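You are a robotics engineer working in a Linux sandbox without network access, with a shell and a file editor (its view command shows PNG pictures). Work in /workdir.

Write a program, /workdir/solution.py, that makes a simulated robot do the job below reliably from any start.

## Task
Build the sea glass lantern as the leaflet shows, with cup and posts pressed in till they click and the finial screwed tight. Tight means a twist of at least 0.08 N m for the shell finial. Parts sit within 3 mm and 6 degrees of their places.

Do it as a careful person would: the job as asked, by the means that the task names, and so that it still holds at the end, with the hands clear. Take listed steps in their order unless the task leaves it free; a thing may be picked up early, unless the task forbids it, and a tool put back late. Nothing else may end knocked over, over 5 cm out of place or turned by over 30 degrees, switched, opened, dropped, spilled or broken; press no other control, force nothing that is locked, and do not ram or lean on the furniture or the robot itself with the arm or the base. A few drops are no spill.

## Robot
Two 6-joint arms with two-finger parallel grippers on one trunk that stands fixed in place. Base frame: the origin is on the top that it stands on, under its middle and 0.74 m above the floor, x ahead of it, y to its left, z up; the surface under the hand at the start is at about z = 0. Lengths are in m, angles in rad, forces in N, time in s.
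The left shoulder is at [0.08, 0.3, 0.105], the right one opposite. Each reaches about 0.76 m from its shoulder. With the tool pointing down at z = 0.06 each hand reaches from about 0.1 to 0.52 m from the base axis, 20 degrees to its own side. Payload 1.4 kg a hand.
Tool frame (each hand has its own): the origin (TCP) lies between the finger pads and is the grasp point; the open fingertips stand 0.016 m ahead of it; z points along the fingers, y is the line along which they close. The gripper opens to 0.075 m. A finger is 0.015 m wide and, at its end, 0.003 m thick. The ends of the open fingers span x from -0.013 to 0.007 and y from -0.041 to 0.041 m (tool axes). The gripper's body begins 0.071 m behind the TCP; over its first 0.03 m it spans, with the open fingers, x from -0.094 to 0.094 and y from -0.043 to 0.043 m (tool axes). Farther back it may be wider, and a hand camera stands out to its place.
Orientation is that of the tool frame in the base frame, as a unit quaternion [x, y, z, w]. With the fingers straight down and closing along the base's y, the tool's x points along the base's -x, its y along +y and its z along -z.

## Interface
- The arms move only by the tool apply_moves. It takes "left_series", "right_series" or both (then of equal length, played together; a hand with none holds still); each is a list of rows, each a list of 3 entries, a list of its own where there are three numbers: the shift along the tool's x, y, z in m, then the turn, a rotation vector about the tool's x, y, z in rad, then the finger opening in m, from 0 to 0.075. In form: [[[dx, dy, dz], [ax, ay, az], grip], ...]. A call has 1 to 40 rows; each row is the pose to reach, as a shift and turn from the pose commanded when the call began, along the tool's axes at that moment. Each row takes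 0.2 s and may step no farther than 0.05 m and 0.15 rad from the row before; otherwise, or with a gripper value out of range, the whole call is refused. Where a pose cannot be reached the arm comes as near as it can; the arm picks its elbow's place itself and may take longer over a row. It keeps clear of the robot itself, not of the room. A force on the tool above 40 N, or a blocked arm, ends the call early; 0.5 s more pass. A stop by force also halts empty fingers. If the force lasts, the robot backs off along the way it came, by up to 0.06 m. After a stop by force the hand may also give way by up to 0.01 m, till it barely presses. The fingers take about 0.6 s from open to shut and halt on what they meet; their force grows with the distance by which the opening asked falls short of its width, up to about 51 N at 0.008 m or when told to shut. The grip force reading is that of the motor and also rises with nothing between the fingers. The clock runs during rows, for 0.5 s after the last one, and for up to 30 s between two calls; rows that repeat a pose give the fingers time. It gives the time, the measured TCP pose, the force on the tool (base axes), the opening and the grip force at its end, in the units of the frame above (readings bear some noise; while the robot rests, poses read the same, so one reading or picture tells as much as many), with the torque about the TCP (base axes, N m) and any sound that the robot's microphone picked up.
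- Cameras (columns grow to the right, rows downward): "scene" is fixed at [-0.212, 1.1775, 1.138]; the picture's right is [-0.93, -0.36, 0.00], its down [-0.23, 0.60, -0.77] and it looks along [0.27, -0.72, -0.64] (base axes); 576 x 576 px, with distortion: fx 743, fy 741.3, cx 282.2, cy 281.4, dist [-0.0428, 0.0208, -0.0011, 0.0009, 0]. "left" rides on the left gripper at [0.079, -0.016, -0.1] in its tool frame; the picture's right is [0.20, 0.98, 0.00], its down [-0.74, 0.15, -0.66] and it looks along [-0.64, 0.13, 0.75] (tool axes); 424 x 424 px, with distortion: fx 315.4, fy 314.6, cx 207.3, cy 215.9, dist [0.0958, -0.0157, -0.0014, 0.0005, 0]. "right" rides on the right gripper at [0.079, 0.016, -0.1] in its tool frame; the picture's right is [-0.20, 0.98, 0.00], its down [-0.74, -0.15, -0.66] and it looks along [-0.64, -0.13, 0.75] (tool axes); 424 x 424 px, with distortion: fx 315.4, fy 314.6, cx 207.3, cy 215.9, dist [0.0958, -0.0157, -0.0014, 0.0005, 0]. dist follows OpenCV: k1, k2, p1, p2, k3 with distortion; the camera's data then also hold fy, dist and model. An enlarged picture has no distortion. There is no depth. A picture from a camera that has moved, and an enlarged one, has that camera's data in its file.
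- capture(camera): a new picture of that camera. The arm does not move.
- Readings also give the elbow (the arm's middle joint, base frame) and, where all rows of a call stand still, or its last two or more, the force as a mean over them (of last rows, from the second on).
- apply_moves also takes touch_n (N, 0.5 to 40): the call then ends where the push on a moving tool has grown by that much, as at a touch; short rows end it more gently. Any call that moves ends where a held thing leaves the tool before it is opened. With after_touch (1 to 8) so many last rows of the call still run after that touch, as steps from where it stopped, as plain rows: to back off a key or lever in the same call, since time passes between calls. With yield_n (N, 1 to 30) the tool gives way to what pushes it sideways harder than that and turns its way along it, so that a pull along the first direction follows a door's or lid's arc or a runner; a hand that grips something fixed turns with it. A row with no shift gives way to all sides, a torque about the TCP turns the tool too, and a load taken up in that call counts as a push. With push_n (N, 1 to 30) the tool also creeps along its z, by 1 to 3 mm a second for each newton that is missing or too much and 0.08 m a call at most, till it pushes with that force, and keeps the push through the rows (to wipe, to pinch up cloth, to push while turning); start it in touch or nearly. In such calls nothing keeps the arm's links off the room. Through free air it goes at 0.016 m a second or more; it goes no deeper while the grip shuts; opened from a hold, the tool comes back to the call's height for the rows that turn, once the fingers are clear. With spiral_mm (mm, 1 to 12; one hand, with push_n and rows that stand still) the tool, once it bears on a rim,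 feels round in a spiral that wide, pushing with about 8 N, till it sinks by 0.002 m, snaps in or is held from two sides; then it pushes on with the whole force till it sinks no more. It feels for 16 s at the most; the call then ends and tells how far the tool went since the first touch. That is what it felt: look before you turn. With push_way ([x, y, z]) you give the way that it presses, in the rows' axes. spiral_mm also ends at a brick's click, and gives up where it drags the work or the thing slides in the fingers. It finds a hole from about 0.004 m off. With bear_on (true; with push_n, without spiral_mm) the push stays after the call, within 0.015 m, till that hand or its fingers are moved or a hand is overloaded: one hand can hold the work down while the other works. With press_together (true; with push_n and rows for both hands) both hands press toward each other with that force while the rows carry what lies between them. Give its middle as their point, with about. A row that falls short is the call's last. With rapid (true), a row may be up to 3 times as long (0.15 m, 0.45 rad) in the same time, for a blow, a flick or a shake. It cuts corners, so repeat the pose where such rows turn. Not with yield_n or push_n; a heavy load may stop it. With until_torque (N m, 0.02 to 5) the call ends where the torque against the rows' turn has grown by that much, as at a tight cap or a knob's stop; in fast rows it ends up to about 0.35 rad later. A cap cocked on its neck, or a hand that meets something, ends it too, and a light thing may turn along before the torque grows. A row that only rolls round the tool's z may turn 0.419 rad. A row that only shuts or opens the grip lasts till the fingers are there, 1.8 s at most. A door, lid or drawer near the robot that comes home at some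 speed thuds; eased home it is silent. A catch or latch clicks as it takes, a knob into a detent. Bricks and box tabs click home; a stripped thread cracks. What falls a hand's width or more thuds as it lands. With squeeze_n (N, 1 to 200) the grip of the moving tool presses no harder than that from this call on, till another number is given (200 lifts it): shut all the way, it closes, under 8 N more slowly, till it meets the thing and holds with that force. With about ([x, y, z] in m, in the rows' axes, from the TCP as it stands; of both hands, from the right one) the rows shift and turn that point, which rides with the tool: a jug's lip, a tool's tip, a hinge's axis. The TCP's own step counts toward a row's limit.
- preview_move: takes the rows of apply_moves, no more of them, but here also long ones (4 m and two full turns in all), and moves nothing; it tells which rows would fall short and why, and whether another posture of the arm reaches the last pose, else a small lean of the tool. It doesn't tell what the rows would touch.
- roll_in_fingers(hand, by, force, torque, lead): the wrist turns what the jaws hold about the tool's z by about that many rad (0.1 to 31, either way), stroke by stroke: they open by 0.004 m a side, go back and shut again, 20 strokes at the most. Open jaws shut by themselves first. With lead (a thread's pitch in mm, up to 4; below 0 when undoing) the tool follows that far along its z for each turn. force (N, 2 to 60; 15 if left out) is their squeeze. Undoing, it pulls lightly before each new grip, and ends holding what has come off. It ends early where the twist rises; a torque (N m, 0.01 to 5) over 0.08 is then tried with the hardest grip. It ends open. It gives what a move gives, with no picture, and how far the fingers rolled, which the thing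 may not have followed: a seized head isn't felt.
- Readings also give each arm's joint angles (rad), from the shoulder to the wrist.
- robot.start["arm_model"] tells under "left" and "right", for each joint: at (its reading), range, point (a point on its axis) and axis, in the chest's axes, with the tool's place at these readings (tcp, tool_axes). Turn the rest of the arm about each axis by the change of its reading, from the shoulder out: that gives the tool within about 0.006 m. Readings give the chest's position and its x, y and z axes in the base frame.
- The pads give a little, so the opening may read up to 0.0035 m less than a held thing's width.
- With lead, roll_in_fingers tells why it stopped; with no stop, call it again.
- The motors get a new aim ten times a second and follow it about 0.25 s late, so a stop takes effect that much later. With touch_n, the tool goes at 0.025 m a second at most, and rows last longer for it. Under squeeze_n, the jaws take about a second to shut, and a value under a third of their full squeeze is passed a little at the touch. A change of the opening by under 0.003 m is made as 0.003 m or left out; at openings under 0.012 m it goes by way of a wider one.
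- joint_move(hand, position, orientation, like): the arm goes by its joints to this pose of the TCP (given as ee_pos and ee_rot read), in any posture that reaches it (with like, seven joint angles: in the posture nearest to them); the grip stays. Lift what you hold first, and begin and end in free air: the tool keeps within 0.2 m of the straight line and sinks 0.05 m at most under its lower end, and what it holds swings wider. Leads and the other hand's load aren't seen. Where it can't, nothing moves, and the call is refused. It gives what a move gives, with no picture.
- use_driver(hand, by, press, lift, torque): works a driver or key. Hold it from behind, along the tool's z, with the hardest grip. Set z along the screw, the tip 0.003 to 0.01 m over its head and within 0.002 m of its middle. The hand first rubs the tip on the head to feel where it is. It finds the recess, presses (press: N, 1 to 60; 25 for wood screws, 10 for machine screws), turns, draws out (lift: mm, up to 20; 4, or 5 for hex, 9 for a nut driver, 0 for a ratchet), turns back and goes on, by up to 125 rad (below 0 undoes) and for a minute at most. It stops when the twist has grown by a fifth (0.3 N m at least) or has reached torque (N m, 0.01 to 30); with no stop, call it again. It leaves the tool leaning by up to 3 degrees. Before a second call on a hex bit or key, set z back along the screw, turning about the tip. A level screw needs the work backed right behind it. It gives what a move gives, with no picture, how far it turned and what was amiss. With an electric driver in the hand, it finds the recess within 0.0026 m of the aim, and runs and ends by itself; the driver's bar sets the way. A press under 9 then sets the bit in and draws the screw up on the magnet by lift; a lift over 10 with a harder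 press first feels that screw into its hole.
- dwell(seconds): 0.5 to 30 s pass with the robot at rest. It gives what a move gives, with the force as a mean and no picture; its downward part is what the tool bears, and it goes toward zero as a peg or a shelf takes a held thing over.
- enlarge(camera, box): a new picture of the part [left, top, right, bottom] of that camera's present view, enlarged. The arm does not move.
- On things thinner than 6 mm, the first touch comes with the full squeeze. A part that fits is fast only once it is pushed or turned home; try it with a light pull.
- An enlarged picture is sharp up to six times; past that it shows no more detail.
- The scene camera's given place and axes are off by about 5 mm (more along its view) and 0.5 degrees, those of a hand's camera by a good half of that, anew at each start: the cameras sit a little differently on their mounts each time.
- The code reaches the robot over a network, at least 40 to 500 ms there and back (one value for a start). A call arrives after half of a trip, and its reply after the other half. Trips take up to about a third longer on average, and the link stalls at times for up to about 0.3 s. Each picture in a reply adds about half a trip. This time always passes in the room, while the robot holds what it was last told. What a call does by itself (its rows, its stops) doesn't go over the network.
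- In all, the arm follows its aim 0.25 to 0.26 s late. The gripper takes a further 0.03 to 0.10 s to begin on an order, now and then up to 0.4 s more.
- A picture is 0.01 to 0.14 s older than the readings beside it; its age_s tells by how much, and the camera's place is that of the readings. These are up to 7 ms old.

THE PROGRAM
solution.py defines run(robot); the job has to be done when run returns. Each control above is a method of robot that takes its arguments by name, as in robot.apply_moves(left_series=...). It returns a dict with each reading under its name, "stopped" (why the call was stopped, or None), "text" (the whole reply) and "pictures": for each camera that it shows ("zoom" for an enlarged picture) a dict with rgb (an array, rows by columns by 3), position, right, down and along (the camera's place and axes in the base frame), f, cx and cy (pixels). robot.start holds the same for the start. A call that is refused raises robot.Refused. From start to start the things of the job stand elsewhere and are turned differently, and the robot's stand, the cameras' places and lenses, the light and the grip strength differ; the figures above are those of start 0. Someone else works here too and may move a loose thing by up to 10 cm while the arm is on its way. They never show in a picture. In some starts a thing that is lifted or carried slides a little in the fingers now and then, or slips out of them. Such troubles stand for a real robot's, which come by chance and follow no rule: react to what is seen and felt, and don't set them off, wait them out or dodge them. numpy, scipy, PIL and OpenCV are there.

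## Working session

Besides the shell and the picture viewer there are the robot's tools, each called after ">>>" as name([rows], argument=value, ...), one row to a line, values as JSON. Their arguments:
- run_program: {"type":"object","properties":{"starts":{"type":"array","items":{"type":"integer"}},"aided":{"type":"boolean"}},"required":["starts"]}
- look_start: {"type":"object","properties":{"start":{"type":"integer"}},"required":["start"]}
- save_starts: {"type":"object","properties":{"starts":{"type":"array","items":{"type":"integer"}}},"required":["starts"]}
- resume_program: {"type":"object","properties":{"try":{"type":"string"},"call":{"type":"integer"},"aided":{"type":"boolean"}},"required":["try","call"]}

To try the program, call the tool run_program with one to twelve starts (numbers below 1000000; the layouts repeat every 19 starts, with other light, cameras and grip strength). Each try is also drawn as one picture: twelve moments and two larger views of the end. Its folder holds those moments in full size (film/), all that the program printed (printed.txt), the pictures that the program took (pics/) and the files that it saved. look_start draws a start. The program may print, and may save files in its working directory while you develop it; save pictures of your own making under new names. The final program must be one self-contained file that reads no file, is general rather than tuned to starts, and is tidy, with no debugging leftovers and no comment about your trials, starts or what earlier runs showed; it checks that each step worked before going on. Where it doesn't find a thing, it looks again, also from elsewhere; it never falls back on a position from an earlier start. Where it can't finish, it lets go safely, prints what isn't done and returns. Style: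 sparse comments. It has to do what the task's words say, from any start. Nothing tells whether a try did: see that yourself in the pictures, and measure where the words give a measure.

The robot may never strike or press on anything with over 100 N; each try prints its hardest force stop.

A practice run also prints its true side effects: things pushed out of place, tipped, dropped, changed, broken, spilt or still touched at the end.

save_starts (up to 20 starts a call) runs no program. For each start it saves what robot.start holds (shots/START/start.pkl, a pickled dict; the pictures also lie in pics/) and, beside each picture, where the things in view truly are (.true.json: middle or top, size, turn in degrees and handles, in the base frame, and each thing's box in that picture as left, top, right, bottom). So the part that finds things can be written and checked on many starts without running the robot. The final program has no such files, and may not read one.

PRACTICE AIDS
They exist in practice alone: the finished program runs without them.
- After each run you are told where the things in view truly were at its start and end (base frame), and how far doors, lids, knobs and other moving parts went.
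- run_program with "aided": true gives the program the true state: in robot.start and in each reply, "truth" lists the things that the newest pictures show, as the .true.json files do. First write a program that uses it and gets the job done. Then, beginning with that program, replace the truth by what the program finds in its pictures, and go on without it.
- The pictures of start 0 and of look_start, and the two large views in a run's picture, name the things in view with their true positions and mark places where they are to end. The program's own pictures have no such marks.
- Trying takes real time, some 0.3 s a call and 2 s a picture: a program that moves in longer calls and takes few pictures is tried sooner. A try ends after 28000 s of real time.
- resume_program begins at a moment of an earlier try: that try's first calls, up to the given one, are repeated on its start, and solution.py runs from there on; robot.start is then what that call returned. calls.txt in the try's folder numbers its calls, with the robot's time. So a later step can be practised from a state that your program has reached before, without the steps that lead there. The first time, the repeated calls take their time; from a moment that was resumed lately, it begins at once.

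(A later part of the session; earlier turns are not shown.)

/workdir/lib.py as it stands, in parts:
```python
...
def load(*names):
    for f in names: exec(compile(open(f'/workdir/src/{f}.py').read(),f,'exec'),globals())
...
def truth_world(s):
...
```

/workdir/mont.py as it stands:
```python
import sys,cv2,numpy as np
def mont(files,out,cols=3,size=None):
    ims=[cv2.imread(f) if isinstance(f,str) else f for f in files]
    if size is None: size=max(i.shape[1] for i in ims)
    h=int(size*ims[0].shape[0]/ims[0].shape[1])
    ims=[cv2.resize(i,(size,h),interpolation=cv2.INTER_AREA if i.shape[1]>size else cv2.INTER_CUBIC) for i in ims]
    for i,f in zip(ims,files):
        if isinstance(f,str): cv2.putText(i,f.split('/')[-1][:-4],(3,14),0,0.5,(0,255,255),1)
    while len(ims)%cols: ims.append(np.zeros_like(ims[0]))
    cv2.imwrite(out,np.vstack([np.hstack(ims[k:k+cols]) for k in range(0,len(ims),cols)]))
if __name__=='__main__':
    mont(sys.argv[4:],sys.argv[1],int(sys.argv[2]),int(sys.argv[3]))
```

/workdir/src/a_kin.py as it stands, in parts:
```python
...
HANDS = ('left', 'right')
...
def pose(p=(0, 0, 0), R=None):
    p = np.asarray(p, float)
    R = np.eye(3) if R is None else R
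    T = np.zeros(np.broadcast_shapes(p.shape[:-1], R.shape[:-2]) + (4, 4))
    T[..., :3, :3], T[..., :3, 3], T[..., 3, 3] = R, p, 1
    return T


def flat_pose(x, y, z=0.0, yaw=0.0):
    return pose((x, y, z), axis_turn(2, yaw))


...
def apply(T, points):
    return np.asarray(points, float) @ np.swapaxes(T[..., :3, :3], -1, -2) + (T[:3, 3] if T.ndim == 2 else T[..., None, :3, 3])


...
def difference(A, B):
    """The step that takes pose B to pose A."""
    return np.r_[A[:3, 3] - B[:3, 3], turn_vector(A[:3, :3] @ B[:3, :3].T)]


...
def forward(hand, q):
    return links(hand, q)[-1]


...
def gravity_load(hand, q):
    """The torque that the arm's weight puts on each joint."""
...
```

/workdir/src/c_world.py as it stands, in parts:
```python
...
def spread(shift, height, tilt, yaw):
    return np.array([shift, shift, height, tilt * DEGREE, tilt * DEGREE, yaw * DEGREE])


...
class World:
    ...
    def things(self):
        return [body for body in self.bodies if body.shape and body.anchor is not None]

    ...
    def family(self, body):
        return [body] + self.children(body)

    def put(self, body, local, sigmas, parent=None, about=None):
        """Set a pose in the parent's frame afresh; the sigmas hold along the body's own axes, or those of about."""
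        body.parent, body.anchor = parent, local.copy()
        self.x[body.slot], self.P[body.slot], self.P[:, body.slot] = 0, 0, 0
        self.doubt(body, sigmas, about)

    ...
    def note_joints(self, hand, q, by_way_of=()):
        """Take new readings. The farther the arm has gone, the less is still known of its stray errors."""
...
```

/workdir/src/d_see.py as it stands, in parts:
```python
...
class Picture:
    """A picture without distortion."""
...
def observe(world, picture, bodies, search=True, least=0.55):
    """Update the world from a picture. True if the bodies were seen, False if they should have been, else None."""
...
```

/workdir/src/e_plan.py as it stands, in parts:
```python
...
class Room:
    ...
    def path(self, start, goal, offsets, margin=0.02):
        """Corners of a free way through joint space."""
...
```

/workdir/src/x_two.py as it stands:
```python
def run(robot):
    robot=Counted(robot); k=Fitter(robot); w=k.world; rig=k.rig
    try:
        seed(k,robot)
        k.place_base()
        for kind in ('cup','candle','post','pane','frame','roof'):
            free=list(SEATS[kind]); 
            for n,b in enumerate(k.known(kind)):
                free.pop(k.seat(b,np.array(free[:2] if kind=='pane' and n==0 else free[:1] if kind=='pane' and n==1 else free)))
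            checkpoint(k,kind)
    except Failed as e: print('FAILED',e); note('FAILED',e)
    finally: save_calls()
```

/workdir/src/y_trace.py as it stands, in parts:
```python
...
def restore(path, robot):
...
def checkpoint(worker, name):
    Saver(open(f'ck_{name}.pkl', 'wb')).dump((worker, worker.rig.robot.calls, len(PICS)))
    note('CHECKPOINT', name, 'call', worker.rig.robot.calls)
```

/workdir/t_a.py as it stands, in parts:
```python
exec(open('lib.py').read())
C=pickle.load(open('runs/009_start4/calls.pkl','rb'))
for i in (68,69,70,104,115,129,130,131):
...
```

```bash
cd /workdir
grep -v "see \|calibrate" runs/011_start4/log.txt | sed 's/  */ /g; s/\.\([0-9]\)[0-9]\b/.\1/g' | cut -c1-150 | sed -n 1,125p
```

```text
 89 base from [263.0 -80.6] by [ -11. 19.0 -1. 1.6 0.3 -589.9]
 89 take base right tilt 0 [ 0.6 0.5 1.5 1.0 -0. 0.1]
 97 miss [-0.3 0.4 -0.1 -1.4 3.5 -2.1] gap 11.3 57.0
 112 base missed by [-4.3 -8.9 0.0 0.1 -0.0 15.6]
 113 take cup right tilt 10 [ 0.5 0.8 1.1 1.0 -0.0 -0.0]
 121 miss [ 1.0 -1.4 1.8 0.7 4.2 0.3] gap 46.2 34.4
 123 hover [ 0.8 0.1 1.9 0.9 -0.0 -0.0] tilt 10
 127 sight right [True, True] [ -2.8 -3.1 12.0 14.6 -10.5 -3.4]
 131 sight right [True, True] [-0.2 -0.5 13.3 -2.4 -0.2 4.4]
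 133 before [ 0.0 -0.1 9.3 -1.8 -0.7 1.3]
 134 down to 7.0 [ 0.2 0.4 6.7 -2.1 0.9 1.3] [-0.4, -0.2, 0.6]
 136 down to 3.5 [-0.4 0.2 2.6 0.2 1.7 -1.5] [1.4, 0.9, 3.1]
 137 down to 0.0 [-0.4 0.3 2.4 0.4 1.8 -1.5 ] [0.9, 3.1, 5.0]
 141 call 53 right None right joints allow a turn about the tool's z of: [2.094, -2.269] / heard: snap
 141 press 10 [-0.5 0.0 0.8 0.4 1.5 1.2] [2.4, 2.4, 17.4] []
 142 press 17 [-1.1 -0.2 0.3 2.6 2.2 2.9] [0.9, 1.8, 23.0] []
 144 press 24 [-2.1 -1.9 -1.7 -5.8 7.0 2.6] [0.9, 1.4, 28.7] []
 146 press 31 [ -2.5 -2.5 -4.2 -11.6 10.8 1.8] [-1.1, -1.7, 32.2] []
 150 seated [-0.3 0.6 1.5 6.8 -0.9 3.5] [-1.2, -1.8, 5.8]
 154 verify [ 0.3 -0.5 0.9 1.5 4.1 -1.2]
 154 truth ([0.245, -0.0, 0.038], [0.026, 0.0], 104.0, 0) mine [248.1 -70.3 25.1 ]
 154 CHECKPOINT cup call 87
 154 take candle left tilt 10 [-0.8 0.0 2.1 0.8 -0.0 -0.0]
 163 miss [-0.3 0.4 -0.6 -1.5 -0.7 -1.8 ] gap 38.9 15.2
 165 hover [-1.1 0.5 1.1 1.2 0.0 0.0] tilt 10
 168 sight left [True, True] [-3.4 2.0 32.5 37.3 26.5 -1.6]
 172 sight left [True, True] [-1.2 0.7 15.3 8.3 7.4 4.5]
 174 before [-0.0 0.5 15.9 -4.0 -3.6 -6.7]
 175 down to 11.7 [-0.4 0.8 12.5 -2.5 -2.2 6.3 ] [-0.3, -0.6, 1.5]
 176 down to 7.8 [-1.1 0.6 6.1 3.8 5.0 4.3] [-0.1, -0.2, 1.5]
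 178 down to 3.9 [-0.8 0.7 6.5 -2.6 1.3 1.5] [1.6, -4.2, 3.2]
 179 down to 0.0 [ 0.2 -0.1 5.5 -7.0 -3.7 -5.3] [1.3, -2.4, 5.3]
 180 seated [ 1.0 -0.7 4.8 -6.6 -6.0 1.9] [1.4, -2.2, 8.7]
 184 verify [ 1.2 -0.9 4.3 1.3 5.9 10.7]
 184 truth ([0.246, -0.071, 0.062], [0.037, 0.087], -74.0, 0) mine [249.4 -70.6 38.7]
 184 CHECKPOINT candle call 111
 184 take post left tilt 15 [-0.2 0.2 1.5 1.0 0.1 0.3]
 191 miss [-0.1 0.5 -1.8 -0.9 -3.7 -1.5 ] gap 19.2 57.1
 193 hover [-1.2 0.2 1.4 1.1 -0.0 -0.1 ] tilt 15
 199 sight left [True, True] [ -0.1 0.0 28.8 -11.0 1.4 -3.8]
 203 sight left [True, True] [-1.0 0.9 17.2 1.6 0. 0.8]
 207 before [ 0.6 -0.2 15.9 1.7 -0.5 -5.5]
 209 down to 11.5 [-0.2 -0.5 12.8 -3.7 4.3 6.9 ] [1.1, -2.9, 1.9]
 211 down to 7.7 [ 0.0 -0.2 8.5 -0.1 -1.9 1.5] [1.0, -2.0, 0.4]
 212 down to 3.8 [-0.3 -0.2 2.8 -2.1 1.9 -2.3] [0.7, -4.1, 1.9]
 214 down to 0.0 [ 0.4 -0.0 2. 0.9 -0.0 2.9] [0.7, -2.0, 4.5]
 218 call 94 left None left joints allow a turn about the tool's z of: [2.094, -2.269] / heard: snap
 218 press 10 [ 0.9 0.6 0.1 -5.5 -5.3 2.0] [0.5, -3.1, 13.5] []
 221 press 17 [ 1.0 1.3 -0.7 -2.6 -5.4 0.9] [0.2, -1.8, 20.3] []
 223 press 24 [ 0.4 3.6 -3.7 2.8 -4.4 1.2] [-0.2, 0.8, 23.7] []
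 225 press 31 [ 0.1 4.9 -6.8 12.3 -1.6 0.5] [-0.4, 0.4, 28.9] []
 230 seated [ 0.4 -0.8 0.8 -14.1 -4.5 -2.4] [-0.8, 0.0, 2.9]
 234 verify [-0.4 0.2 0.8 1.2 2.2 0.9]
 234 truth ([0.186, -0.037, 0.074], [0.012, 0.136], -164.0, 0) mine [188.8 -36. 11.4]
 234 take post left tilt 15 [-0.3 0.3 1.4 1.0 0.1 0.4]
 243 miss [ 1.7 1.0 1.5 -2.9 7.8 7.9] gap 19.2 56.8
 245 hover [-0.9 0.3 1.3 1.1 -0.0 -0.3] tilt 15
 251 sight left [True, True] [ -0.1 0.2 28.3 -10.9 2.2 10.6]
 255 sight left [True, True] [-1.5 0.2 16.9 0.4 -2.8 -4.7]
 260 before [ 0.5 1.6 15.2 2.0 1.6 4.0]
 262 down to 11.5 [ 0.1 0.3 10.7 0.7 -1.0 0.3] [1.4, -1.1, 0.3]
 264 down to 7.7 [-0.7 -0.3 8.3 1.6 -0.0 -2.1] [1.9, -2.1, 1.5]
 266 down to 3.8 [-0.4 -0.4 3.1 -2.6 -1.5 -2.9] [1.8, -3.4, 3.0]
 268 down to 0.0 [-0.2 -0.5 2.6 -5.7 -1.7 0.0] [-0.6, 1.1, 3.5]
 272 press 10 [ 0.4 0.6 1.1 1.4 -2.0 1.4] [-2.4, 0.7, 13.0] []
 275 call 120 left None left joints allow a turn about the tool's z of: [1.745, -2.443] / heard: snap
 275 press 17 [-0.0 2.3 -0.2 6.8 -0.9 4.2] [-0.5, -0.8, 20.9] []
 277 press 24 [-0.9 4.6 -3.7 13.6 1.4 5.3] [0.1, -0.6, 25.9] []
 279 press 31 [-1.2 5.5 -6.6 22.7 7.0 6.1] [-0.8, 0.6, 28.9] []
 283 seated [ 0.1 1.0 1.2 -0.2 -3.0 7.2] [-2.4, 1.9, 3.3]
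 288 verify [ 0.3 -0.0 0.3 1.4 -1.4 0.6]
 288 truth ([0.279, -0.011, 0.074], [0.012, 0.136], -164.0, 0) mine [282.2 -11.0 10.9]
 288 take post left tilt 20 [-0.5 0.4 1.4 1.0 0.2 0.5]
 294 miss [-0.1 -0.3 -1.5 0.8 -3.1 -2.3] gap 19.2 56.9
 297 hover [-1.2 0.5 1.0 1.1 -0.0 -0.0] tilt 20
 305 sight left [True, True] [-0.5 1.7 27.0 3.4 -8.5 1.1]
 309 sight left [True, True] [ 0.7 1.3 17.4 -1.0 -2.7 -2.7]
 312 before [ 0.0 0.0 14.8 1.3 0.5 1.4]
 313 down to 11.5 [-0.1 -0.6 12.9 -0.1 1.3 -3.6] [1.9, -4.2, 3.0]
 315 down to 7.7 [-0.0 0.0 2.9 5.3 2.3 -1.7] [2.3, -4.1, 1.6]
 317 down to 3.8 [ 0.2 -0.1 2.4 -1.0 -4.4 3.7] [2.9, -6.0, 2.2]
 319 down to 0.0 [ 0.1 -0.4 1.6 -1.0 -1.4 -2.1] [-0.5, -1.1, 3.8]
 323 press 10 [ 0.5 0.4 -0.2 -8.2 -3.1 2.6 ] [-0.2, 0.8, 11.0] []
 325 call 143 left None left joints allow a turn about the tool's z of: [2.094, -2.094] / heard: snap
 325 press 17 [ 1.2 1.4 -2.2 -2.1 -4.8 3.9] [-1.0, 0.5, 17.9] []
 327 press 24 [ 0.2 5.0 -4.6 10.1 -1.4 4.0] [-1.3, 1.6, 21.8] []
 329 press 31 [ -0.2 7.1 -10.4 26.8 3.5 3.6] [-1.0, 0.3, 28.1] []
 333 seated [ 0.3 -0.3 0.5 -9.7 -2.0 0.5] [-2.3, 1.6, 0.7]
 337 verify [-0.0 -0.2 0.6 -2.4 -1.1 4.3]
 337 truth ([0.212, -0.129, 0.074], [0.012, 0.136], -164.0, 0) mine [ 214.5 -129.1 11.3]
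 337 take post left tilt 25 [-0.6 0.4 1.3 1.0 0.2 0.6]
 343 miss [-1.0 0.1 -1.2 -0.9 -2.9 -9.5] gap 19.2 56.3
 346 hover [-1. 0.5 1.0 1.1 -0.1 -0.2] tilt 25
 351 sight left [True, True] [ 1.6 -1.4 31.1 -18.2 -7.3 5.2]
 355 sight left [True, True] [-0.2 -0.5 18.8 -8.3 -1.2 -2.2]
 360 before [-1.1 0.4 17.1 2.4 3.0 -0.7]
 361 down to 11.5 [-0.3 -0.6 12.7 0.9 0.9 -0.7] [3.0, -4.0, 1.8]
 362 down to 7.7 [-0.1 -0.3 3.8 3.9 1. -0.1] [3.6, -4.1, 1.5]
 364 down to 3.8 [ 0.2 -0.1 3.0 -1.2 -2.5 -4.7] [3.1, -4.9, 0.8]
 366 down to 0.0 [ 0.1 -0.5 2.5 -1.6 0.8 -1.0] [3.1, -4.9, 2.4]
 370 press 10 [ 1.5 1.1 0.0 -4.9 -9. 4.9] [1.8, -1.9, 11.3] []
 371 press 17 [ 1.0 2.4 -1.1 -1.8 -8.1 5.3] [0.4, -2.6, 18.1] []
 373 call 167 left None left joints allow a turn about the tool's z of: [1.745, -2.269] / heard: snap
 373 press 24 [-0.2 5.8 -4.4 13.0 -2.0 6.4] [-2.7, 3.7, 21.9] []
 376 press 31 [ -1.6 8.0 -10.9 27.6 7.5 6.3] [-1.4, 1.7, 26.0] []
 380 seated [ 0.9 0.0 1.0 -10.4 -7.9 1.2] [0.2, -1.3, 0.9]
 386 verify [-0.0 0.1 0.6 -0.5 0.5 7.5]
 386 truth ([0.305, -0.103, 0.074], [0.012, 0.136], -164.0, 0) mine [ 307.0 -103.5 11.3]
 386 CHECKPOINT post call 229
 386 take pane right tilt 26 [ 0.2 0.2 1.6 0.7 -0.1 -0.2]
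 395 miss [ 0.6 -0.4 1.3 -0.2 0.6 1.4] gap 2.2 57.2
 397 hover [ 0.8 -0.1 1.5 1.3 -0.2 -0.4] tilt 26
 402 sight right [True, True] [ -2.6 0.6 121.0 -9.2 9.7 -1.9]
 403 sight scene [True, True] [ -4.3 0.1 121.7 -10.7 11.2 -9.3]
 407 sight right [True, True] [ -1.0 -1.3 112.0 -1.0 3.6 1.6 ]
 409 sight scene [True, True] [ -1.2 -1.4 112.4 0.0 2.8 1.4 ]
 414 before [ -0.7 -1.7 111.4 -2.4 3.9 -7.7]
 415 down to 108.0 [ 0.2 -1.7 108.0 -4.2 -0.9 0.9 ] [2.2, 2.0, 1.6]
 417 down to 103.0 [ -1.1 0.5 102.3 -1.2 3. 2.6] [1.4, 1.6, 2.7]
 419 down to 98.0 [-0.4 -0.0 97.8 -1.1 3.1 -1.1] [1.9, 4.3, 2.5]
 420 down to 93.0 [ 0.3 -0.1 92.5 0.7 -1.0 3.7] [2.4, 2.9, 2.3]
 422 down to 88.0 [ 0.6 -0.4 88.1 0.1 -3.2 1.6 ] [2.2, 2.2, 1.6]
 425 down to 66.1 [ 0.8 -1.0 64.9 -6. 2.1 -1.1] [1.1, 3.0, 1.9]
 428 down to 44.1 [-0.6 -0.0 43.1 -4.5 6.2 -1.9] [2.7, 1.6, 1.0]
 431 down to 22.0 [-0.3 -0.3 22.0 -5.1 4.1 -0.8] [1.8, 2.0, 1.1]
```

View /workdir/runs/011_start4/film.png

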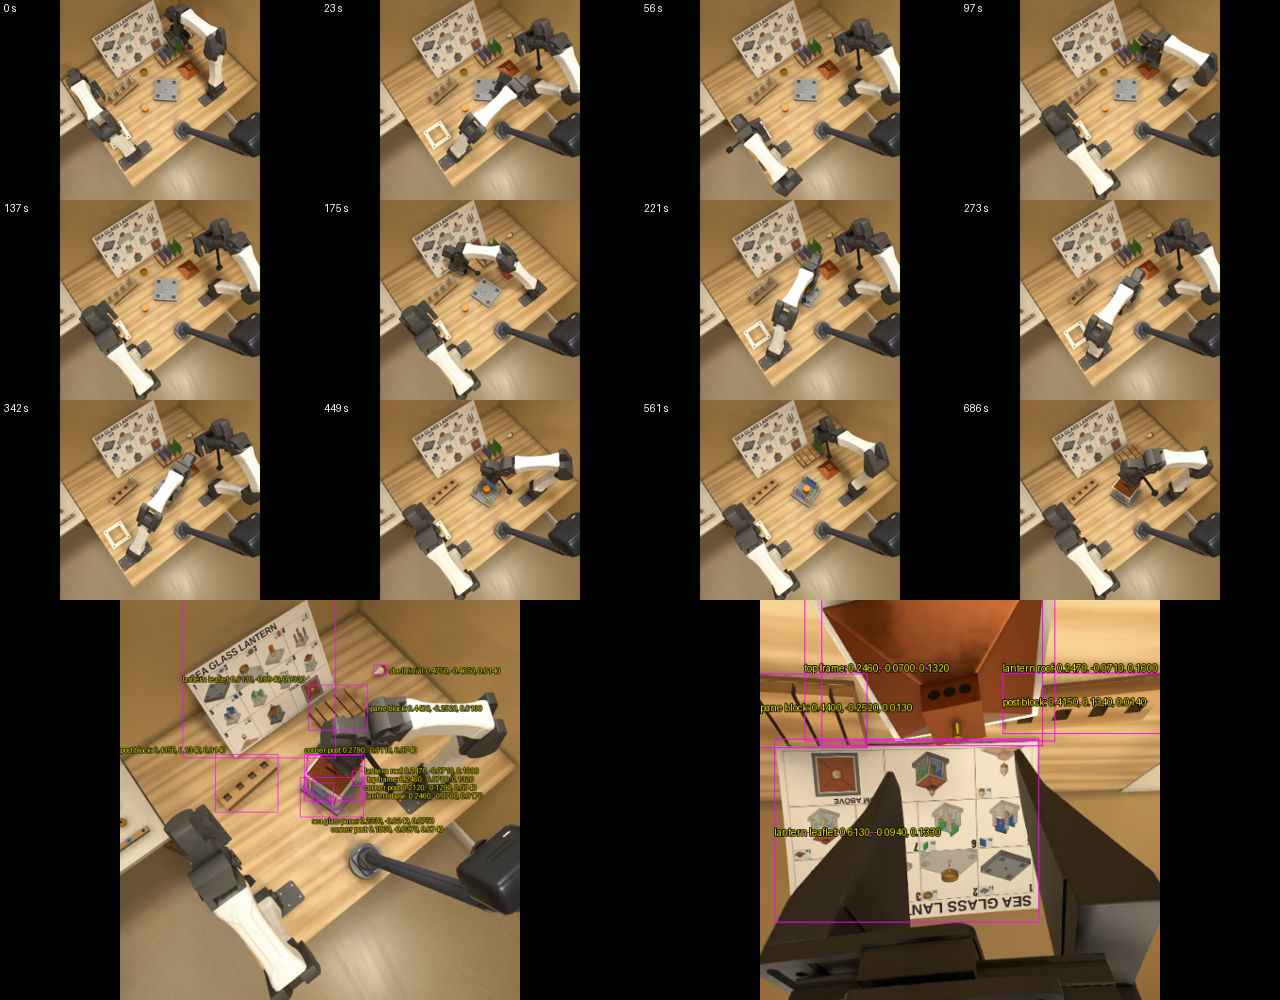

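```bash
cd /workdir; f() { grep -v "see \|calibrate" $1 | sed 's/  */ /g; s/\.\([0-9]\)[0-9]\b/.\1/g' | cut -c1-150; }; f runs/011_start4/log.txt | sed -n '126,$p' | grep -v "down to"; echo ======; f runs/011_start16/log.txt | grep "take\|snap\|verify\|truth\|FAIL\|CHECK\|before\|heard\|CUT" | cut -c1-120| tail -42; grep -c NO runs/011_*/log.txt
```

```text
 436 seated [ 0.5 0.7 1.6 5.8 -6.9 2.4 ] [0.8, 0.9, 5.1]
 441 verify [-0.0 -0.0 0.4 2.2 1.6 5.1]
 441 truth ([0.259, -0.116, 0.075], [0.026, 0.124], 16.0, 0) mine [ 261.2 -116.3 24.7 ]
 441 take pane right tilt 31 [ 0.2 0.1 1.8 0.6 -0.1 -0.2 ]
 449 miss [-0.5 0.1 1.3 -0.2 0.9 5.8] gap 2.2 57.3
 452 hover [ 1.1 0.0 1.3 1.3 -0.3 -0.7] tilt 31
 458 sight right [True, True] [ 1.8 -0.9 114.0 -9.4 -38.6 2.8]
 460 sight scene [True, True] [ 1.3 -1.0 113.8 -11.1 -30.9 2.9]
 464 sight right [True, True] [ -0.5 -0.6 112.7 -6.3 4.3 -1.9]
 466 sight scene [True, True] [ -0.8 -0.7 113.1 -5.5 4.4 -1.8]
 469 before [ 0.3 0.4 111.8 3.3 -1.6 -3.8]
 491 seated [ 0.2 0.7 2.9 6.5 -5.2 4.7] [-0.4, 3.8, 7.4]
 496 verify [ 0.0 -0.2 0.0 1.4 -0.9 8.1]
 496 truth ([0.233, -0.024, 0.075], [0.026, 0.124], 16.0, 0) mine [235.8 -23.8 24.2]
 496 take pane right tilt 36 [ 0.0 0.0 1.9 0.4 -0.0 -0.1 ]
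 504 miss [ 0.8 0.0 1.3 -0.6 5.0 -2.4] gap 2.2 57.0
 507 hover [ 0.8 -0.2 1.6 1.3 0.5 0.9] tilt 35
 514 sight right [True, True] [ -0.7 -2.2 119.8 -33.5 3.0 -3.7]
 519 sight right [True, True] [ -1.1 -0.3 113.7 0.1 1.5 -0.3]
 524 before [ -0.5 -1.0 111.1 -5.6 1.3 -1.4]
 550 seated [ 0.3 1.8 0.7 3.8 -2.3 -2.1] [0.9, -0.8, 5.5]
 555 verify [-0.8 0.0 0.1 -7.9 12.9 -1.9]
 555 truth ([0.2, -0.083, 0.075], [0.026, 0.124], 106.0, 0) mine [201.6 -82.4 24.4]
 555 take pane right tilt 46 [-0.0 -0.0 2.1 0.2 -0. -0. ]
 564 miss [-0.3 -0.4 0.2 3.3 -1.7 7.3] gap 2.2 57.2
 566 hover [0.5 0.0 1.4 1.3 0.7 1.1] tilt 46
 573 sight right [True, True] [ 0.9 -3.1 120.1 -31.6 8.1 -6.8]
 574 sight scene [True, True] [ 1.0 -3.2 120.7 -14.6 6.4 -4.4]
 579 sight right [True, True] [ -0.5 -0.1 112.5 -5.7 5.9 -0.2]
 581 sight scene [True, True] [ -0.4 -0.5 112.8 -5.0 4.5 0.6]
 583 before [ -0.2 0.1 112.1 3.3 1.8 5.1]
 609 seated [-0.6 0.6 0.6 6.4 6.8 -3.1] [2.4, 0.9, 5.4]
 615 verify [-0.1 -0.4 0.6 11.2 4.8 1.5]
 615 truth ([0.291, -0.057, 0.075], [0.026, 0.124], 106.0, 0) mine [294.7 -57.1 24.9 ]
 615 CHECKPOINT pane call 355
 615 take frame left tilt 20 [-0.0 -0.1 2.3 0.9 0.3 1.5]
 622 miss [-0. -0.6 -0.3 1.2 2.9 -2.3] gap 21.1 57.4
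 624 hover [-1.2 0.4 1.1 1.2 -0.0 -0.0] tilt 20
 635 sight left [True, True] [ -0.5 -0.3 22.3 -12.6 4.1 9.2 ]
 639 sight left [True, True] [-0.0 0.5 12.5 5.8 5.8 2.8]
 639 before [-0.0 0.5 12.5 5.8 5.8 2.8]
 647 seated [-0.2 -0.4 -0.6 1.3 -0.6 -0.0] [0.2, -1.2, 3.5]
 651 verify [-0.3 -0.1 0.1 2.3 0.0 -0.5 ]
 651 truth ([0.245, -0.0, 0.132], [0.126, 0.138], -164.0, 0) mine [248.4 -69.3 124.9]
 651 CHECKPOINT frame call 376
 651 take roof right tilt 25 [ 0.0 -0.4 2.4 0.6 -0.0 -0.1 ]
 658 miss [ 0.4 0.6 0.1 -1.4 0.3 -1.3 ] gap 33.5 57.0
 660 hover [ 0.9 -0.0 1.5 1.2 -0.2 -0.6] tilt 25
 671 sight right [True, True] [ -7.5 -3.1 19.8 -19.4 16.6 3.7]
 676 sight right [True, True] [-1.2 0.3 13.2 3.6 1.9 -1.1]
 683 before [-0.3 -0.2 11.2 3.4 0.9 1.9 ]
 703 sight right [True, True] [-3.4 0.7 10.7 -2.5 7.9 -2.2]
 712 before [-2.5 -0.2 9.0 -4.9 9.7 2.4 ]
 727 sight right [True, True] [-2.9 -0.3 13.3 -1.7 6.3 3.4]
 729 before [-0.1 -0.5 10.7 4.9 -0.9 0.3]
 743 seated [-0.7 0.2 3.7 8.3 -0.0 4.2] [0.3, 0.7, 10.5]
 750 verify [-0.2 -0.5 2.1 2.6 4.6 10.7]
 750 truth ([0.247, -0.071, 0.1], [0.1, 0.189], 16.0, 0) mine [248.7 -69.6 129.4]
 750 CHECKPOINT roof call 418
======
 256 before [-0.5 1.7 15.7 -2.7 4.0 3.5 ]
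 270 before [ 1.0 -2.0 15.4 -9.2 -2.2 0.5]
 285 before [ 2.5 -2.4 15.2 -12.1 -6.9 4.4]
 299 before [ 1.1 1.9 14.9 -5.3 2.0 1.1]
 311 call 143 left None left joints allow a turn about the tool's z of: [1.745, -2.443] / heard: snap
 328 verify [-0.0 -0.0 0.4 -5.7 1.9 2.5]
 328 truth ([0.198, 0.062, 0.074], [0.012, 0.136], -165.0, 0) mine [206.1 62.7 11.8]
 328 take post left tilt 15 [-0.0 0.4 1.3 1.1 0.0 0.3]
 357 before [-1.0 -0.1 14.8 1.3 4. 1.3]
 371 call 169 left None left joints allow a turn about the tool's z of: [1.396, -2.793] / heard: snap
 385 verify [ 0.2 -0.1 -0.3 1.4 2.4 -0.0]
 385 truth ([0.291, 0.086, 0.074], [0.012, 0.136], -165.0, 0) mine [299.4 86.2 10.7]
 385 take post left tilt 20 [-0.2 0.4 1.3 1.0 0.1 0.4]
 411 before [ 0.3 0.2 14.1 1.4 1.4 -2.6 ]
 422 call 193 left None left joints allow a turn about the tool's z of: [1.571, -2.618] / heard: snap
 437 verify [-0.4 0.3 0.5 -0.3 4.9 3.4]
 437 truth ([0.316, -0.006, 0.074], [0.012, 0.136], -165.0, 0) mine [322.3 -6.3 11.7]
 437 CHECKPOINT post call 258
 437 take pane right tilt 31 [ 0.2 0.1 1.9 0.6 -0.1 -0.1]
 468 before [ -0.3 0.3 111.6 7.5 0.3 -1.6 ]
 497 verify [ 0.1 0.1 0.1 15.8 3.6 2.6 ]
 497 truth ([0.211, 0.015, 0.075], [0.026, 0.124], 105.0, 0) mine [218.0 16.3 25.1]
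 497 take pane right tilt 41 [ 0.1 -0.0 2.1 0.3 -0.0 -0.0]
 524 before [ -0.9 0.1 111.1 -1.5 4.5 -0.6]
 553 verify [ 0.1 0.2 -0.1 -4.4 -2.9 -3.1]
 553 truth ([0.303, 0.0, 0.075], [0.026, 0.124], 105.0, 0) mine [311.0 40.0 24.5]
 553 take pane right tilt 31 [0.0 0.0 1.9 0.5 0.0 0.0]
 580 before [ -1.0 0.2 111.1 -0.5 4.3 0.3]
 610 verify [ 0.8 0.0 0.2 -1.0 4.1 3.3]
 610 truth ([0.2, -0.018, 0.075], [0.026, 0.124], 15.0, 0) mine [277.0 -18.4 25.1]
 610 take pane right tilt 40 [-0.1 -0.0 2.1 0.3 0.1 0.1]
 639 before [ -0.4 -0.9 112.8 -1.2 2.9 -1.9]
 671 verify [ 0.1 0.0 0.3 -3.1 9.7 0.8]
 671 truth ([0.245, 0.074, 0.075], [0.026, 0.124], 15.0, 0) mine [252.7 74.6 25.2]
 671 CHECKPOINT pane call 382
 671 take frame left tilt 20 [ 0.2 -0.1 2.3 0.8 0.3 1.2]
 705 before [-0.3 -0.1 10.8 -1.0 3.2 0.7]
 718 verify [ 0.1 -0.4 -0.5 -1.5 -2.3 -0.5]
 718 truth ([0.257, 0.028, 0.132], [0.126, 0.138], -165.0, 0) mine [264.8 27.6 124.8]
 718 CHECKPOINT frame call 407
 718 take roof left tilt 35 [-1.3 0.8 0.9 0.9 0.4 0.8]
 732 FAILED the left arm found no free way
runs/011_start16/log.txt:1
runs/011_start4/log.txt:1
```

```bash
cd /workdir; cat >> lib.py <<'E'
def run_pictures(run):
    """Yields (number, camera, data, readings {hand:(q,gap)}) for the pictures of a run."""
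    import json
    run=glob.glob('/workdir/runs/'+run)[0]
    C=pickle.load(open(run+'/calls.pkl','rb')); fs=sorted(glob.glob(run+'/pics/*.json'))
    fs=[f for f in fs if not os.path.basename(f).startswith('000') and 'true' not in f]
    k=-1; n=0; state={}
    for l in open(run+'/calls.txt'):
        l=l.split()
        if l[3]=='apply_moves': k+=1; state[C[k]['hand']]=(C[k]['q'],C[k]['gap'])
        elif l[3] in('capture','enlarge'):
            d=json.load(open(fs[n])); d['rgb']=cv2.imread(fs[n][:-4]+'png')[...,::-1].copy(); n+=1
            cam='scene' if d['position'][2]>0.7 else min(state,key=lambda h:np.linalg.norm(apply(forward(h,state[h][0]),(0.079,0,-0.1))-d['position']))
            yield n-1,cam,d,dict(state)
E
cat > t_z.py <<'E'
exec(open('lib.py').read())
for run,s in (('011_start4',4),('011_start16',16),('009_start4',4)):
    w=truth_world(s); w.bodies[-1].anchor=None
    T0={}
    for b in w.things():
        if b.parent is None:
            T0[b]=w.pose(b); w.put(b,T0[b],spread(.004,.0002 if b.kind=='frame' else .003,.1,1.5),about=flat_pose(*T0[b][:3,3]))
    for n,cam,d,state in run_pictures(run):
        if n>19: break
        if cam=='scene': continue
        for h,(q,g) in state.items(): w.note_joints(h,q); w.gap[h]=g
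        p=Picture(cam,d)
        for b in T0:
            if b.kind!='finial': observe(w,p,w.family(b))
    print(run)
    for b in T0: print('  %-11s'%b.kind,(difference(w.pose(b),T0[b])*1000).round(1),'sz %.2f'%(1000*w.P[b.slot,b.slot][2,2]**.5))
E
python3 t_z.py
```

```text
011_start4
  base        [ 4.   0.7  1.6 -0.6  1.  -8.2] sz 0.48
  candle      [ 3.8 -0.6  3.7 -2.3  1.9 -0.2] sz 0.46
  frame       [ 5.2  0.3  0.1 -0.1  0.5 -2.7] sz 0.20
  roof        [ 2.5  0.7 -0.3 -0.5 -1.2 -0.1] sz 0.57
  cup         [ 5.1 -0.9 -0.7  0.7  5.2  2.3] sz 0.54
  finial      [0. 0. 0. 0. 0. 0.] sz 3.00
  pane block  [  3.5  -1.3  -0.6  -0.1  -0.6 -11.7] sz 0.59
  post block  [ 5.  -1.   0.1  1.1 -0.2 -8.5] sz 0.53
011_start16
  base        [  6.8  -0.2   1.9  -0.5   3.4 -13.9] sz 0.40
  candle      [ 9.6 -0.2  4.7 -0.   0.1 -0. ] sz 0.97
  frame       [ 9.3 -0.3  0.1  0.3  1.7 -3.9] sz 0.20
  roof        [  4.    0.5   0.8   0.7   2.  -15.7] sz 0.54
  cup         [  5.1   0.  -13.9  -0.   -1.6   1.2] sz 0.55
  finial      [0. 0. 0. 0. 0. 0.] sz 3.00
  pane block  [ 3.5 -1.9 -0.4 -1.2  1.5 -4.5] sz 0.62
  post block  [ 9.6 -1.6 -0.9  1.4  1.3 -8.8] sz 0.40
009_start4
  base        [ 3.6  0.8  1.5  0.4  1.2 -7.8] sz 0.41
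  candle      [ 3.6 -0.4  3.5 -1.7  1.   0.2] sz 0.41
  frame       [ 4.7  0.6  0.1  0.2  0.8 -2.1] sz 0.20
  roof        [ 2.1  1.  -0.3  0.6 -1.8  0.9] sz 0.51
  cup         [ 5.8 -1.1 -1.4 -0.8  5.8  2.4] sz 0.48
  finial      [0. 0. 0. 0. 0. 0.] sz 3.00
  pane block  [  3.4  -1.2  -1.1   0.3  -0.7 -10.7] sz 0.53
  post block  [ 5.  -0.7 -0.5  0.9  0.6 -5.8] sz 0.45
```

```bash
cd /workdir; cat > t_lag.py <<'E'
exec(open('lib.py').read())
np.set_printoptions(precision=1,suppress=True,linewidth=170)
for run in sys.argv[1:]:
  C=pickle.load(open(f'runs/{run}/calls.pkl','rb'))
  for h in HANDS:
    c=[x for x in C if x['hand']==h]; q=np.array([x['q'] for x in c]); lag=np.array([x['aim']-x['q'] for x in c])[1:]*1000; dq=np.diff(q,axis=0); q=q[1:]
    g=gravity_load(h,q); F=np.array([x['F'][2] for x in c])[1:]
    for name,lo,hi in (('long',0.25,9),('short',0.012,0.12)):
        out=[]
        for j in range(6):
            m=(abs(dq[:,j])>lo)&(abs(dq[:,j])<hi)&(F<3.5)&(abs(lag[:,j])<32)&(np.sign(lag[:,j])==np.sign(dq[:,j]) if name=='long' and 0 else True)
            if m.sum()<6: out.append('   -   '); continue
            A=np.c_[np.sign(dq[m,j]),np.ones(m.sum())]; x=np.linalg.lstsq(A,lag[m,j],rcond=None)[0]
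            out.append('%4.1f%+5.1f~%3.1f'%(*x,np.std(lag[m,j]-A@x)))
        print(run,h[0],'%-5s'%name,' | '.join(out))
E
python3 t_lag.py 011_start4 011_start16 008_start12 008_start3
```

```text
011_start4 l long   7.2 +0.5~4.8 |  7.6 +0.4~2.8 |  7.9 +2.7~4.9 |  9.5 -5.4~3.1 |  7.3 +0.5~3.3 |  7.0 -0.6~5.5
011_start4 l short  5.6 -0.8~1.9 |  7.5 +2.9~9.2 |  6.9 +1.2~5.0 |  6.2 -1.6~5.2 |  5.6 +0.1~5.4 |  3.2 -2.6~4.5
011_start4 r long   2.7 +1.7~3.9 |  9.7 +2.3~5.5 |  4.8 -0.3~9.8 |  4.6 +1.1~3.0 |  8.6 +2.1~6.3 |  6.8 -1.0~3.9
011_start4 r short  4.7 +1.8~2.9 |  9.2 +0.7~5.3 |  9.7 -3.3~5.0 |  9.1 +0.1~4.7 |  3.4 +2.6~9.3 |  3.6 -1.9~3.0
011_start16 l long   5.9 +2.5~5.2 | 10.4 +2.0~7.7 |  3.2 -5.4~11.9 |    -    |  6.8 -5.3~8.4 |  4.8 -1.8~5.0
011_start16 l short  3.2 +1.8~3.8 |  7.9 +1.1~9.9 |  0.3-13.4~13.7 |  2.2+15.7~11.0 |  2.9-12.2~7.2 |  3.9 -1.6~5.2
011_start16 r long   6.9 +0.1~2.1 |  7.8 -0.3~2.9 |  9.2 +0.5~6.5 |  6.5 -1.5~7.0 |  9.5 -0.7~3.8 |  8.5 +1.2~4.1
011_start16 r short  4.2 +1.1~1.9 | 11.4 -3.0~6.6 | 11.0 -0.4~5.2 |  7.8 -5.4~5.0 |  6.8 +1.1~4.8 |    -   
008_start12 l long     -    |    -    |    -    |    -    |    -    |    -   
008_start12 l short    -    |    -    |    -    |    -    |    -    |    -   
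008_start12 r long     -    |    -    |    -    |    -    |    -    |    -   
008_start12 r short    -    |    -    |    -    |    -    |    -    |    -   
008_start3 l long     -    |    -    |    -    |    -    |    -    |    -   
008_start3 l short    -    |    -    | -1.6 +3.9~3.2 |  4.3 +4.8~8.4 |    -    |    -   
008_start3 r long     -    |    -    |    -    |    -    |    -    |    -   
008_start3 r short    -    |    -    | -3.2 +7.6~3.2 |    -    |    -    |    -   
```

```bash
cd /workdir; f() { grep -v "calibrate" $1 | sed 's/  */ /g; s/\.\([0-9]\)[0-9]\b/.\1/g' | cut -c1-150; }; f runs/011_start16/log.txt | awk '$1>=165 && $1<=330' | grep -v "see .*OK" ; grep NO runs/011_*/log.txt
```

```text
 168 miss [ 1.9 -0.5 4.3 0.4 6.0 0.7 ] gap 19.2 53.5
 171 hover [-1.0 0.3 1.4 1.1 -0.0 -0.2] tilt 15
 179 sight left [True, True] [ 2.1 6.8 14.7 18.5 -14.0 -7.1]
 184 sight left [True, True] [-0.2 0.2 13.0 9.3 6.7 6.2]
 189 before [-0.2 0.6 12.7 0.7 2.1 -1.1]
 190 down to 11.5 [ 0.7 1.5 6.7 3.4 -2.0 5.8] [2.2, -3.9, 1.6]
 192 down to 7.7 [0.3 1.3 4.0 6.0 0.8 3.0] [-0.3, -1.4, 0.8]
 194 down to 3.8 [-0.2 0.6 1.7 -0.7 -5.0 -0.9] [2.0, -1.7, 5.1]
 195 down to 0.0 [-0.1 0.4 1.7 0.5 -3.1 -3.4] [-0.9, 0.3, 3.6]
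 199 press 10 [-0.2 1.1 0.1 -1.4 1.6 2.8] [0.2, -1.2, 18.6] []
 202 call 88 left None left joints allow a turn about the tool's z of: [1.9, -2.269] / heard: snap
 202 press 17 [ 0.4 1.7 -1.6 -2.5 -2.5 3.7] [-1.5, 0.0, 22.9] []
 204 press 24 [-0.3 4.9 -7.2 13.7 2.4 4.5] [-1.0, 1.0, 27.6] []
 207 press 31 [-0.4 4.7 -7.6 15.0 4.1 4.7] [-2.2, 1.7, 34.1] []
 211 seated [ 0.1 -0.0 0.0 -10.2 -1.6 5.3] [0.3, -1.3, 6.9]
 216 see 35 scene base 0.5 n88 s2 NO
 216 verify [-0.4 0.1 0.7 -4.0 5.4 4.6]
 216 truth ([0.223, -0.031, 0.074], [0.012, 0.136], -165.0, 0) mine [229.2 -30.1 12.1]
 216 take post left tilt 15 [0.0 0.3 1.4 1.0 0.0 0.2]
 224 miss [1.1 0.8 1.7 1.1 1.9 8.2] gap 19.2 54.3
 227 hover [-1.0 -0.0 1.8 1.1 -0.0 -0.3 ] tilt 15
 233 sight left [True, True] [-2.0 3.0 15.7 12.2 4.2 4.9]
 237 sight left [True, True] [ 2.2 -2.8 15.9 -19.9 -10.6 -7.8]
 241 before [ 1.6 -1.7 14.7 -7.8 0.7 -0.2]
 243 down to 11.5 [ 1.8 -1.9 14.6 -11.4 -9.4 4.8] [1.3, -0.1, 6.3]
 245 down to 7.7 [ 1.2 -2.2 14.4 -12.7 -11.3 0.8] [2.8, -0.4, 13.5]
 250 sight left [True, True] [-1.1 2.1 16.1 1.8 0.1 -0.2]
 256 before [-0.5 1.7 15.7 -2.7 4.0 3.5 ]
 257 down to 11.5 [-0.7 1.9 15.4 -2.2 0.1 0.5] [0.9, -0.1, 11.2]
 259 down to 7.7 [-0.2 0.8 14.9 -8.8 -5.1 -1.6] [1.8, -1.3, 17.7]
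 265 sight left [True, True] [ 0.1 -1.1 16.3 12.8 5.7 -0.0]
 270 before [ 1.0 -2.0 15.4 -9.2 -2.2 0.5]
 272 down to 11.5 [ 1.4 -1.8 15.0 -7.5 -6.7 2.1] [0.2, 1.2, 9.9]
 274 down to 7.7 [ 1.0 -2.1 15.0 -12.8 -10.4 0.3] [2.4, 0.7, 15.5]
 280 sight left [True, True] [ 0.4 -1.7 15.6 4.5 2.5 -5.5]
 285 before [ 2.5 -2.4 15.2 -12.1 -6.9 4.4]
 287 down to 11.5 [ 2.3 -1.8 14.6 -10.3 -6.9 -2.0] [1.4, -2.4, 9.9]
 288 down to 7.7 [ 1.8 -2.7 14.8 -15.9 -12.8 1.8] [-0.1, -0.2, 15.3]
 294 sight left [True, True] [ 0.0 0.6 11.0 4.3 4.9 -0.4]
 299 before [ 1.1 1.9 14.9 -5.3 2.0 1.1]
 301 down to 11.5 [0.0 1.7 6.6 3.1 2.3 1.7] [0.2, 1.6, 0.7]
 303 down to 7.7 [0.1 1.5 6.2 0.2 2.7 2.4] [1.1, -2.2, 1.7]
 305 down to 3.8 [ 0.4 1.5 2.8 -0.9 1.0 2.6] [0.9, -2.6, 5.7]
 307 down to 0.0 [ 0.8 1.6 2.7 -3.3 -2.2 2.9] [0.8, -3.1, 8.3]
 311 call 143 left None left joints allow a turn about the tool's z of: [1.745, -2.443] / heard: snap
 311 press 10 [ 0.7 1.4 0.8 1.8 -12.0 3.8] [-0.1, 1.7, 19.1] []
 314 press 17 [-1.1 4.4 -3.5 14.8 -4.8 3.2] [0.3, 0.4, 25.7] []
 316 press 24 [-1.1 4.8 -4.0 17.7 -4.2 3.4] [-0.6, 1.3, 29.6] []
 319 press 31 [-0.8 5.4 -4.2 19.3 -5.4 3.9] [-0.8, 1.7, 35.4] []
 324 seated [ -0.0 0.0 1.2 -5.8 -11.5 2.0] [-0.5, 1.0, 9.1]
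 328 verify [-0.0 -0.0 0.4 -5.7 1.9 2.5]
 328 truth ([0.198, 0.062, 0.074], [0.012, 0.136], -165.0, 0) mine [206.1 62.7 11.8]
 328 take post left tilt 15 [-0.0 0.4 1.3 1.1 0.0 0.3]
runs/011_start16/log.txt: 216    see 35 scene base 0.55 n88 s2 NO
runs/011_start4/log.txt: 750    see 100 scene base 0.90 n1113 s107 NO
```

```bash
cd /workdir; python3 - <<'E'
exec(open('lib.py').read())
np.set_printoptions(precision=0,suppress=True,linewidth=170)
C=pickle.load(open('runs/011_start16/calls.pkl','rb'))
last=None
for i,c in enumerate(C):
    if c['hand']=='left':
        if last is not None and (i<16 or 72<i<84 or 92<i<112): print(i,'lag',(c['aim']-c['q'])*1000,'dq',(c['q']-last)*1000,'F',np.array(c['F']),'g',np.round(gravity_load('left',c['q']),1).tolist()[1:5],'z %.0f'%(forward('left',c['q'])[2,3]*1000))
        last=c['q']
E
```

```text
1 lag [  2.  -7.  10. -11.  -0.  -1.] dq [  15. -891.  360. -249.   15.  -16.] F [ 0. -1.  3.] g [0.3, 4.7, 1.2, -0.0] z 273
4 lag [-3.  2.  9. -5. 11. -5.] dq [-1864.  -111.   966.  -417.   982. -1905.] F [2. 1. 1.] g [-0.1, 5.0, 0.6, -0.5] z 137
5 lag [  8.  -6.  14.   6. -15.  -0.] dq [ 504.  -31.  -82. -284. -312. 3733.] F [-1.  1. -0.] g [0.2, 5.5, 1.0, -0.3] z 113
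6 lag [ 6.  1.  9.  5. -9. -3.] dq [ 23.   6.  23.  38. -39. 130.] F [-1. -1.  3.] g [0.2, 5.4, 1.0, -0.3] z 98
7 lag [  5.  14.  -7.   7. -12.   4.] dq [ 3050.   900.  -367.   787. -1244.  -584.] F [ 2. -3.  1.] g [4.1, 2.9, -0.7, 0.3] z 75
8 lag [ -5. -11.   7.  -2.  -8.   3.] dq [-1838.  -326.   262.  -904.  -383.   366.] F [ 3.  2. -0.] g [3.0, 4.3, 0.6, 0.5] z 107
9 lag [ -3.   7. -11.   5.   7.  -5.] dq [ -379.    70.  -560.   702.   288. -3678.] F [-1.  1. -2.] g [4.0, 4.8, 0.3, 0.4] z 121
10 lag [ 5. 10.  5.  7.  7.  6.] dq [1651.   46.   68.  226.  169.  750.] F [ 0. -0.  0.] g [3.8, 4.2, -0.1, 0.3] z 93
11 lag [ -4.  15. -10.   7.  15.  13.] dq [-2718.   532.  -441.    25.  1431.  1629.] F [ 1.  5. -1.] g [7.6, 4.0, -0.2, -0.4] z 103
12 lag [ -3. -12.   9.  -8.  -9.  -9.] dq [  -53.   -39.    81.   -79.  -189. -2100.] F [-1. -2.  0.] g [7.2, 4.0, -0.2, -0.4] z 99
13 lag [  8. -11.  12.  -1.  -7.  -1.] dq [1441. -716.  415.   78. -251. 3246.] F [ 2. -0. -0.] g [2.4, 4.5, 0.1, -0.3] z 110
14 lag [  4. -10.  10.   3.  -8.   6.] dq [150. -74.  44.   3. -24. 321.] F [ 2. -1.  2.] g [1.9, 4.6, 0.1, -0.2] z 110
15 lag [ -1.  -5.  -8. -11.  -4. -10.] dq [   52.  -254.  -405.  -131.  -459. -1892.] F [-0. -1. -3.] g [0.3, 4.6, 1.1, 0.0] z 265
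73 lag [ -4.  13. -28.  25. -21.   3.] dq [  0.   6. -13.   7.  -0.  -0.] F [-4. -0.  1.] g [7.8, 5.0, 0.5, -0.0] z 101
74 lag [  3.  12. -40.  31. -11.   1.] dq [   6.    1. -106.  106.    1.   -0.] F [-4. -1. -3.] g [7.8, 5.0, 0.5, -0.0] z 127
75 lag [ -9.   4. -32.  30. -16.   0.] dq [-1268.   -53.    97.   -22.   -83.  -321.] F [-0.  3. -0.] g [7.4, 4.9, 0.5, 0.0] z 121
76 lag [  4.   7. -36.  18. -27.   4.] dq [  5.   8. -10.   7.  -4.  13.] F [-2.  2. -1.] g [7.4, 4.9, 0.5, 0.0] z 121
77 lag [  2.   1. -37.   9. -18.  -7.] dq [  3.   5.  -2. -15. -22.  -0.] F [-1.  2. -1.] g [7.5, 4.9, 0.5, 0.1] z 119
78 lag [  2. -20. -24.  23. -19.  -7.] dq [ -0.  -1.  36. -32.   0.  -7.] F [ 2. -4.  2.] g [7.5, 4.9, 0.5, 0.1] z 111
79 lag [  2. -20. -42.  39. -19.  -8.] dq [  0. -13.  -8.   9.   1.   2.] F [-0. -0. -1.] g [7.4, 5.0, 0.5, 0.1] z 117
80 lag [  2. -19. -42.  33. -17.  -6.] dq [ 0. -1. -6.  6. -2. -3.] F [-0. -1. -1.] g [7.4, 5.0, 0.5, 0.1] z 119
81 lag [  3. -18. -18.  15.  -3.   2.] dq [ -1.  -1.  25. -24.   7.   7.] F [ 2. -4.  2.] g [7.4, 5.0, 0.5, 0.1] z 113
82 lag [  3.   3. -28.  22. -14.  -6.] dq [-1.  5.  4. -5. -2. -4.] F [-0. -1.  1.] g [7.4, 5.0, 0.5, 0.1] z 110
83 lag [ -3.  -1. -14.  11. -19.  -7.] dq [ -8. -10.  23. -21.   2.  -1.] F [ 2. -2.  5.] g [7.3, 5.0, 0.5, 0.1] z 108
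93 lag [  4.  24. -45.  31. -11.   3.] dq [1108.   48. -146.   45.  157.  453.] F [-4. -0. -2.] g [7.4, 4.9, 0.5, -0.0] z 166
94 lag [  5.  24. -27.  21. -21.  -5.] dq [   5.   19.  115. -132.   -2.  -13.] F [ 0. -0.  1.] g [7.6, 5.0, 0.5, -0.0] z 131
95 lag [  3.  19. -16.  12. -20.  -6.] dq [  7.  31.  70. -98.  -4.  -4.] F [ 2. -2.  2.] g [7.9, 5.0, 0.5, -0.0] z 103
96 lag [  2.  18. -30.  22. -23.  -6.] dq [ 1. 10. -4.  4. -5.  0.] F [-3. -1. -1.] g [7.9, 5.0, 0.5, -0.0] z 100
97 lag [  2.  -4. -39.  29. -21.   2.] dq [ 1. -3. -5.  3. -5. -8.] F [ 2. -2. -0.] g [7.9, 5.0, 0.5, -0.0] z 102
98 lag [  2.  -4. -38.  27. -21.   2.] dq [-0.  0. -2.  1.  0.  0.] F [ 0. -0.  0.] g [7.9, 5.0, 0.5, -0.0] z 103
99 lag [ -2.  14. -40.  28. -17.  -2.] dq [  -9.    2. -113.  115.    3.    7.] F [-3.  1. -3.] g [7.9, 4.9, 0.5, -0.0] z 130
100 lag [ -0. -15. -25.  18. -20. -10.] dq [-1064.  -430.   531.   -81.  -137.  -503.] F [ 2. -2.  1.] g [4.7, 4.9, 0.5, 0.1] z 125
101 lag [  7. -10. -36.  23. -17. -12.] dq [ 6.  1.  2. -3. -3. -3.] F [-0.  0. -1.] g [4.7, 4.9, 0.5, 0.1] z 125
102 lag [  4. -10. -40.  15. -13.  -8.] dq [  6.  -3.   1. -16.  -5.  -8.] F [-1. -1. -1.] g [4.7, 5.0, 0.5, 0.1] z 125
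103 lag [  1.  11. -40.  29.  -9.   2.] dq [-13.  12.  -8.   6.  11.  14.] F [-1.  3. -3.] g [4.8, 5.0, 0.5, 0.1] z 124
104 lag [ 10.   6. -32.  36. -21.  -8.] dq [ 5.  8. -8.  7. -1. -2.] F [-2.  2. -0.] g [4.8, 4.9, 0.5, 0.1] z 124
105 lag [  3.  -8.  -4.  37. -15.  -3.] dq [ 11.  -4.   4.  -1. -12.  -7.] F [ 1. -3.  5.] g [4.8, 4.9, 0.5, 0.1] z 124
106 lag [-4.  2.  1.  5. -5. -0.] dq [-11. -10.  11. -10.   9.  11.] F [ 1. -0.  6.] g [4.7, 5.0, 0.5, 0.1] z 124
107 lag [ -1.  20.  15.  -7. -19. -10.] dq [-3. -3.  4. -3.  1. -2.] F [ 3. -0. 14.] g [4.7, 5.0, 0.5, 0.1] z 124
108 lag [  6.   1. -39.  27. -15.  -7.] dq [  7.  18. -28.  41.  -4.  -3.] F [-2.  2. -1.] g [4.8, 4.9, 0.5, 0.1] z 126
109 lag [ -0. -12. -28.  16. -12.  -5.] dq [-3. -1.  1. -1. -2.  0.] F [ 0.  0. -1.] g [4.8, 4.9, 0.5, 0.1] z 126
110 lag [  7.  -9. -15.  12.  -5.  -7.] dq [  4. -12.  20. -21.   4.  -2.] F [ 2. -2.  2.] g [4.7, 4.9, 0.5, 0.1] z 124
111 lag [  8.   9. -14.  -3. -14. -10.] dq [ 1.  1. -1.  1. -3.  1.] F [-0. -1.  4.] g [4.7, 4.9, 0.5, 0.1] z 124
```

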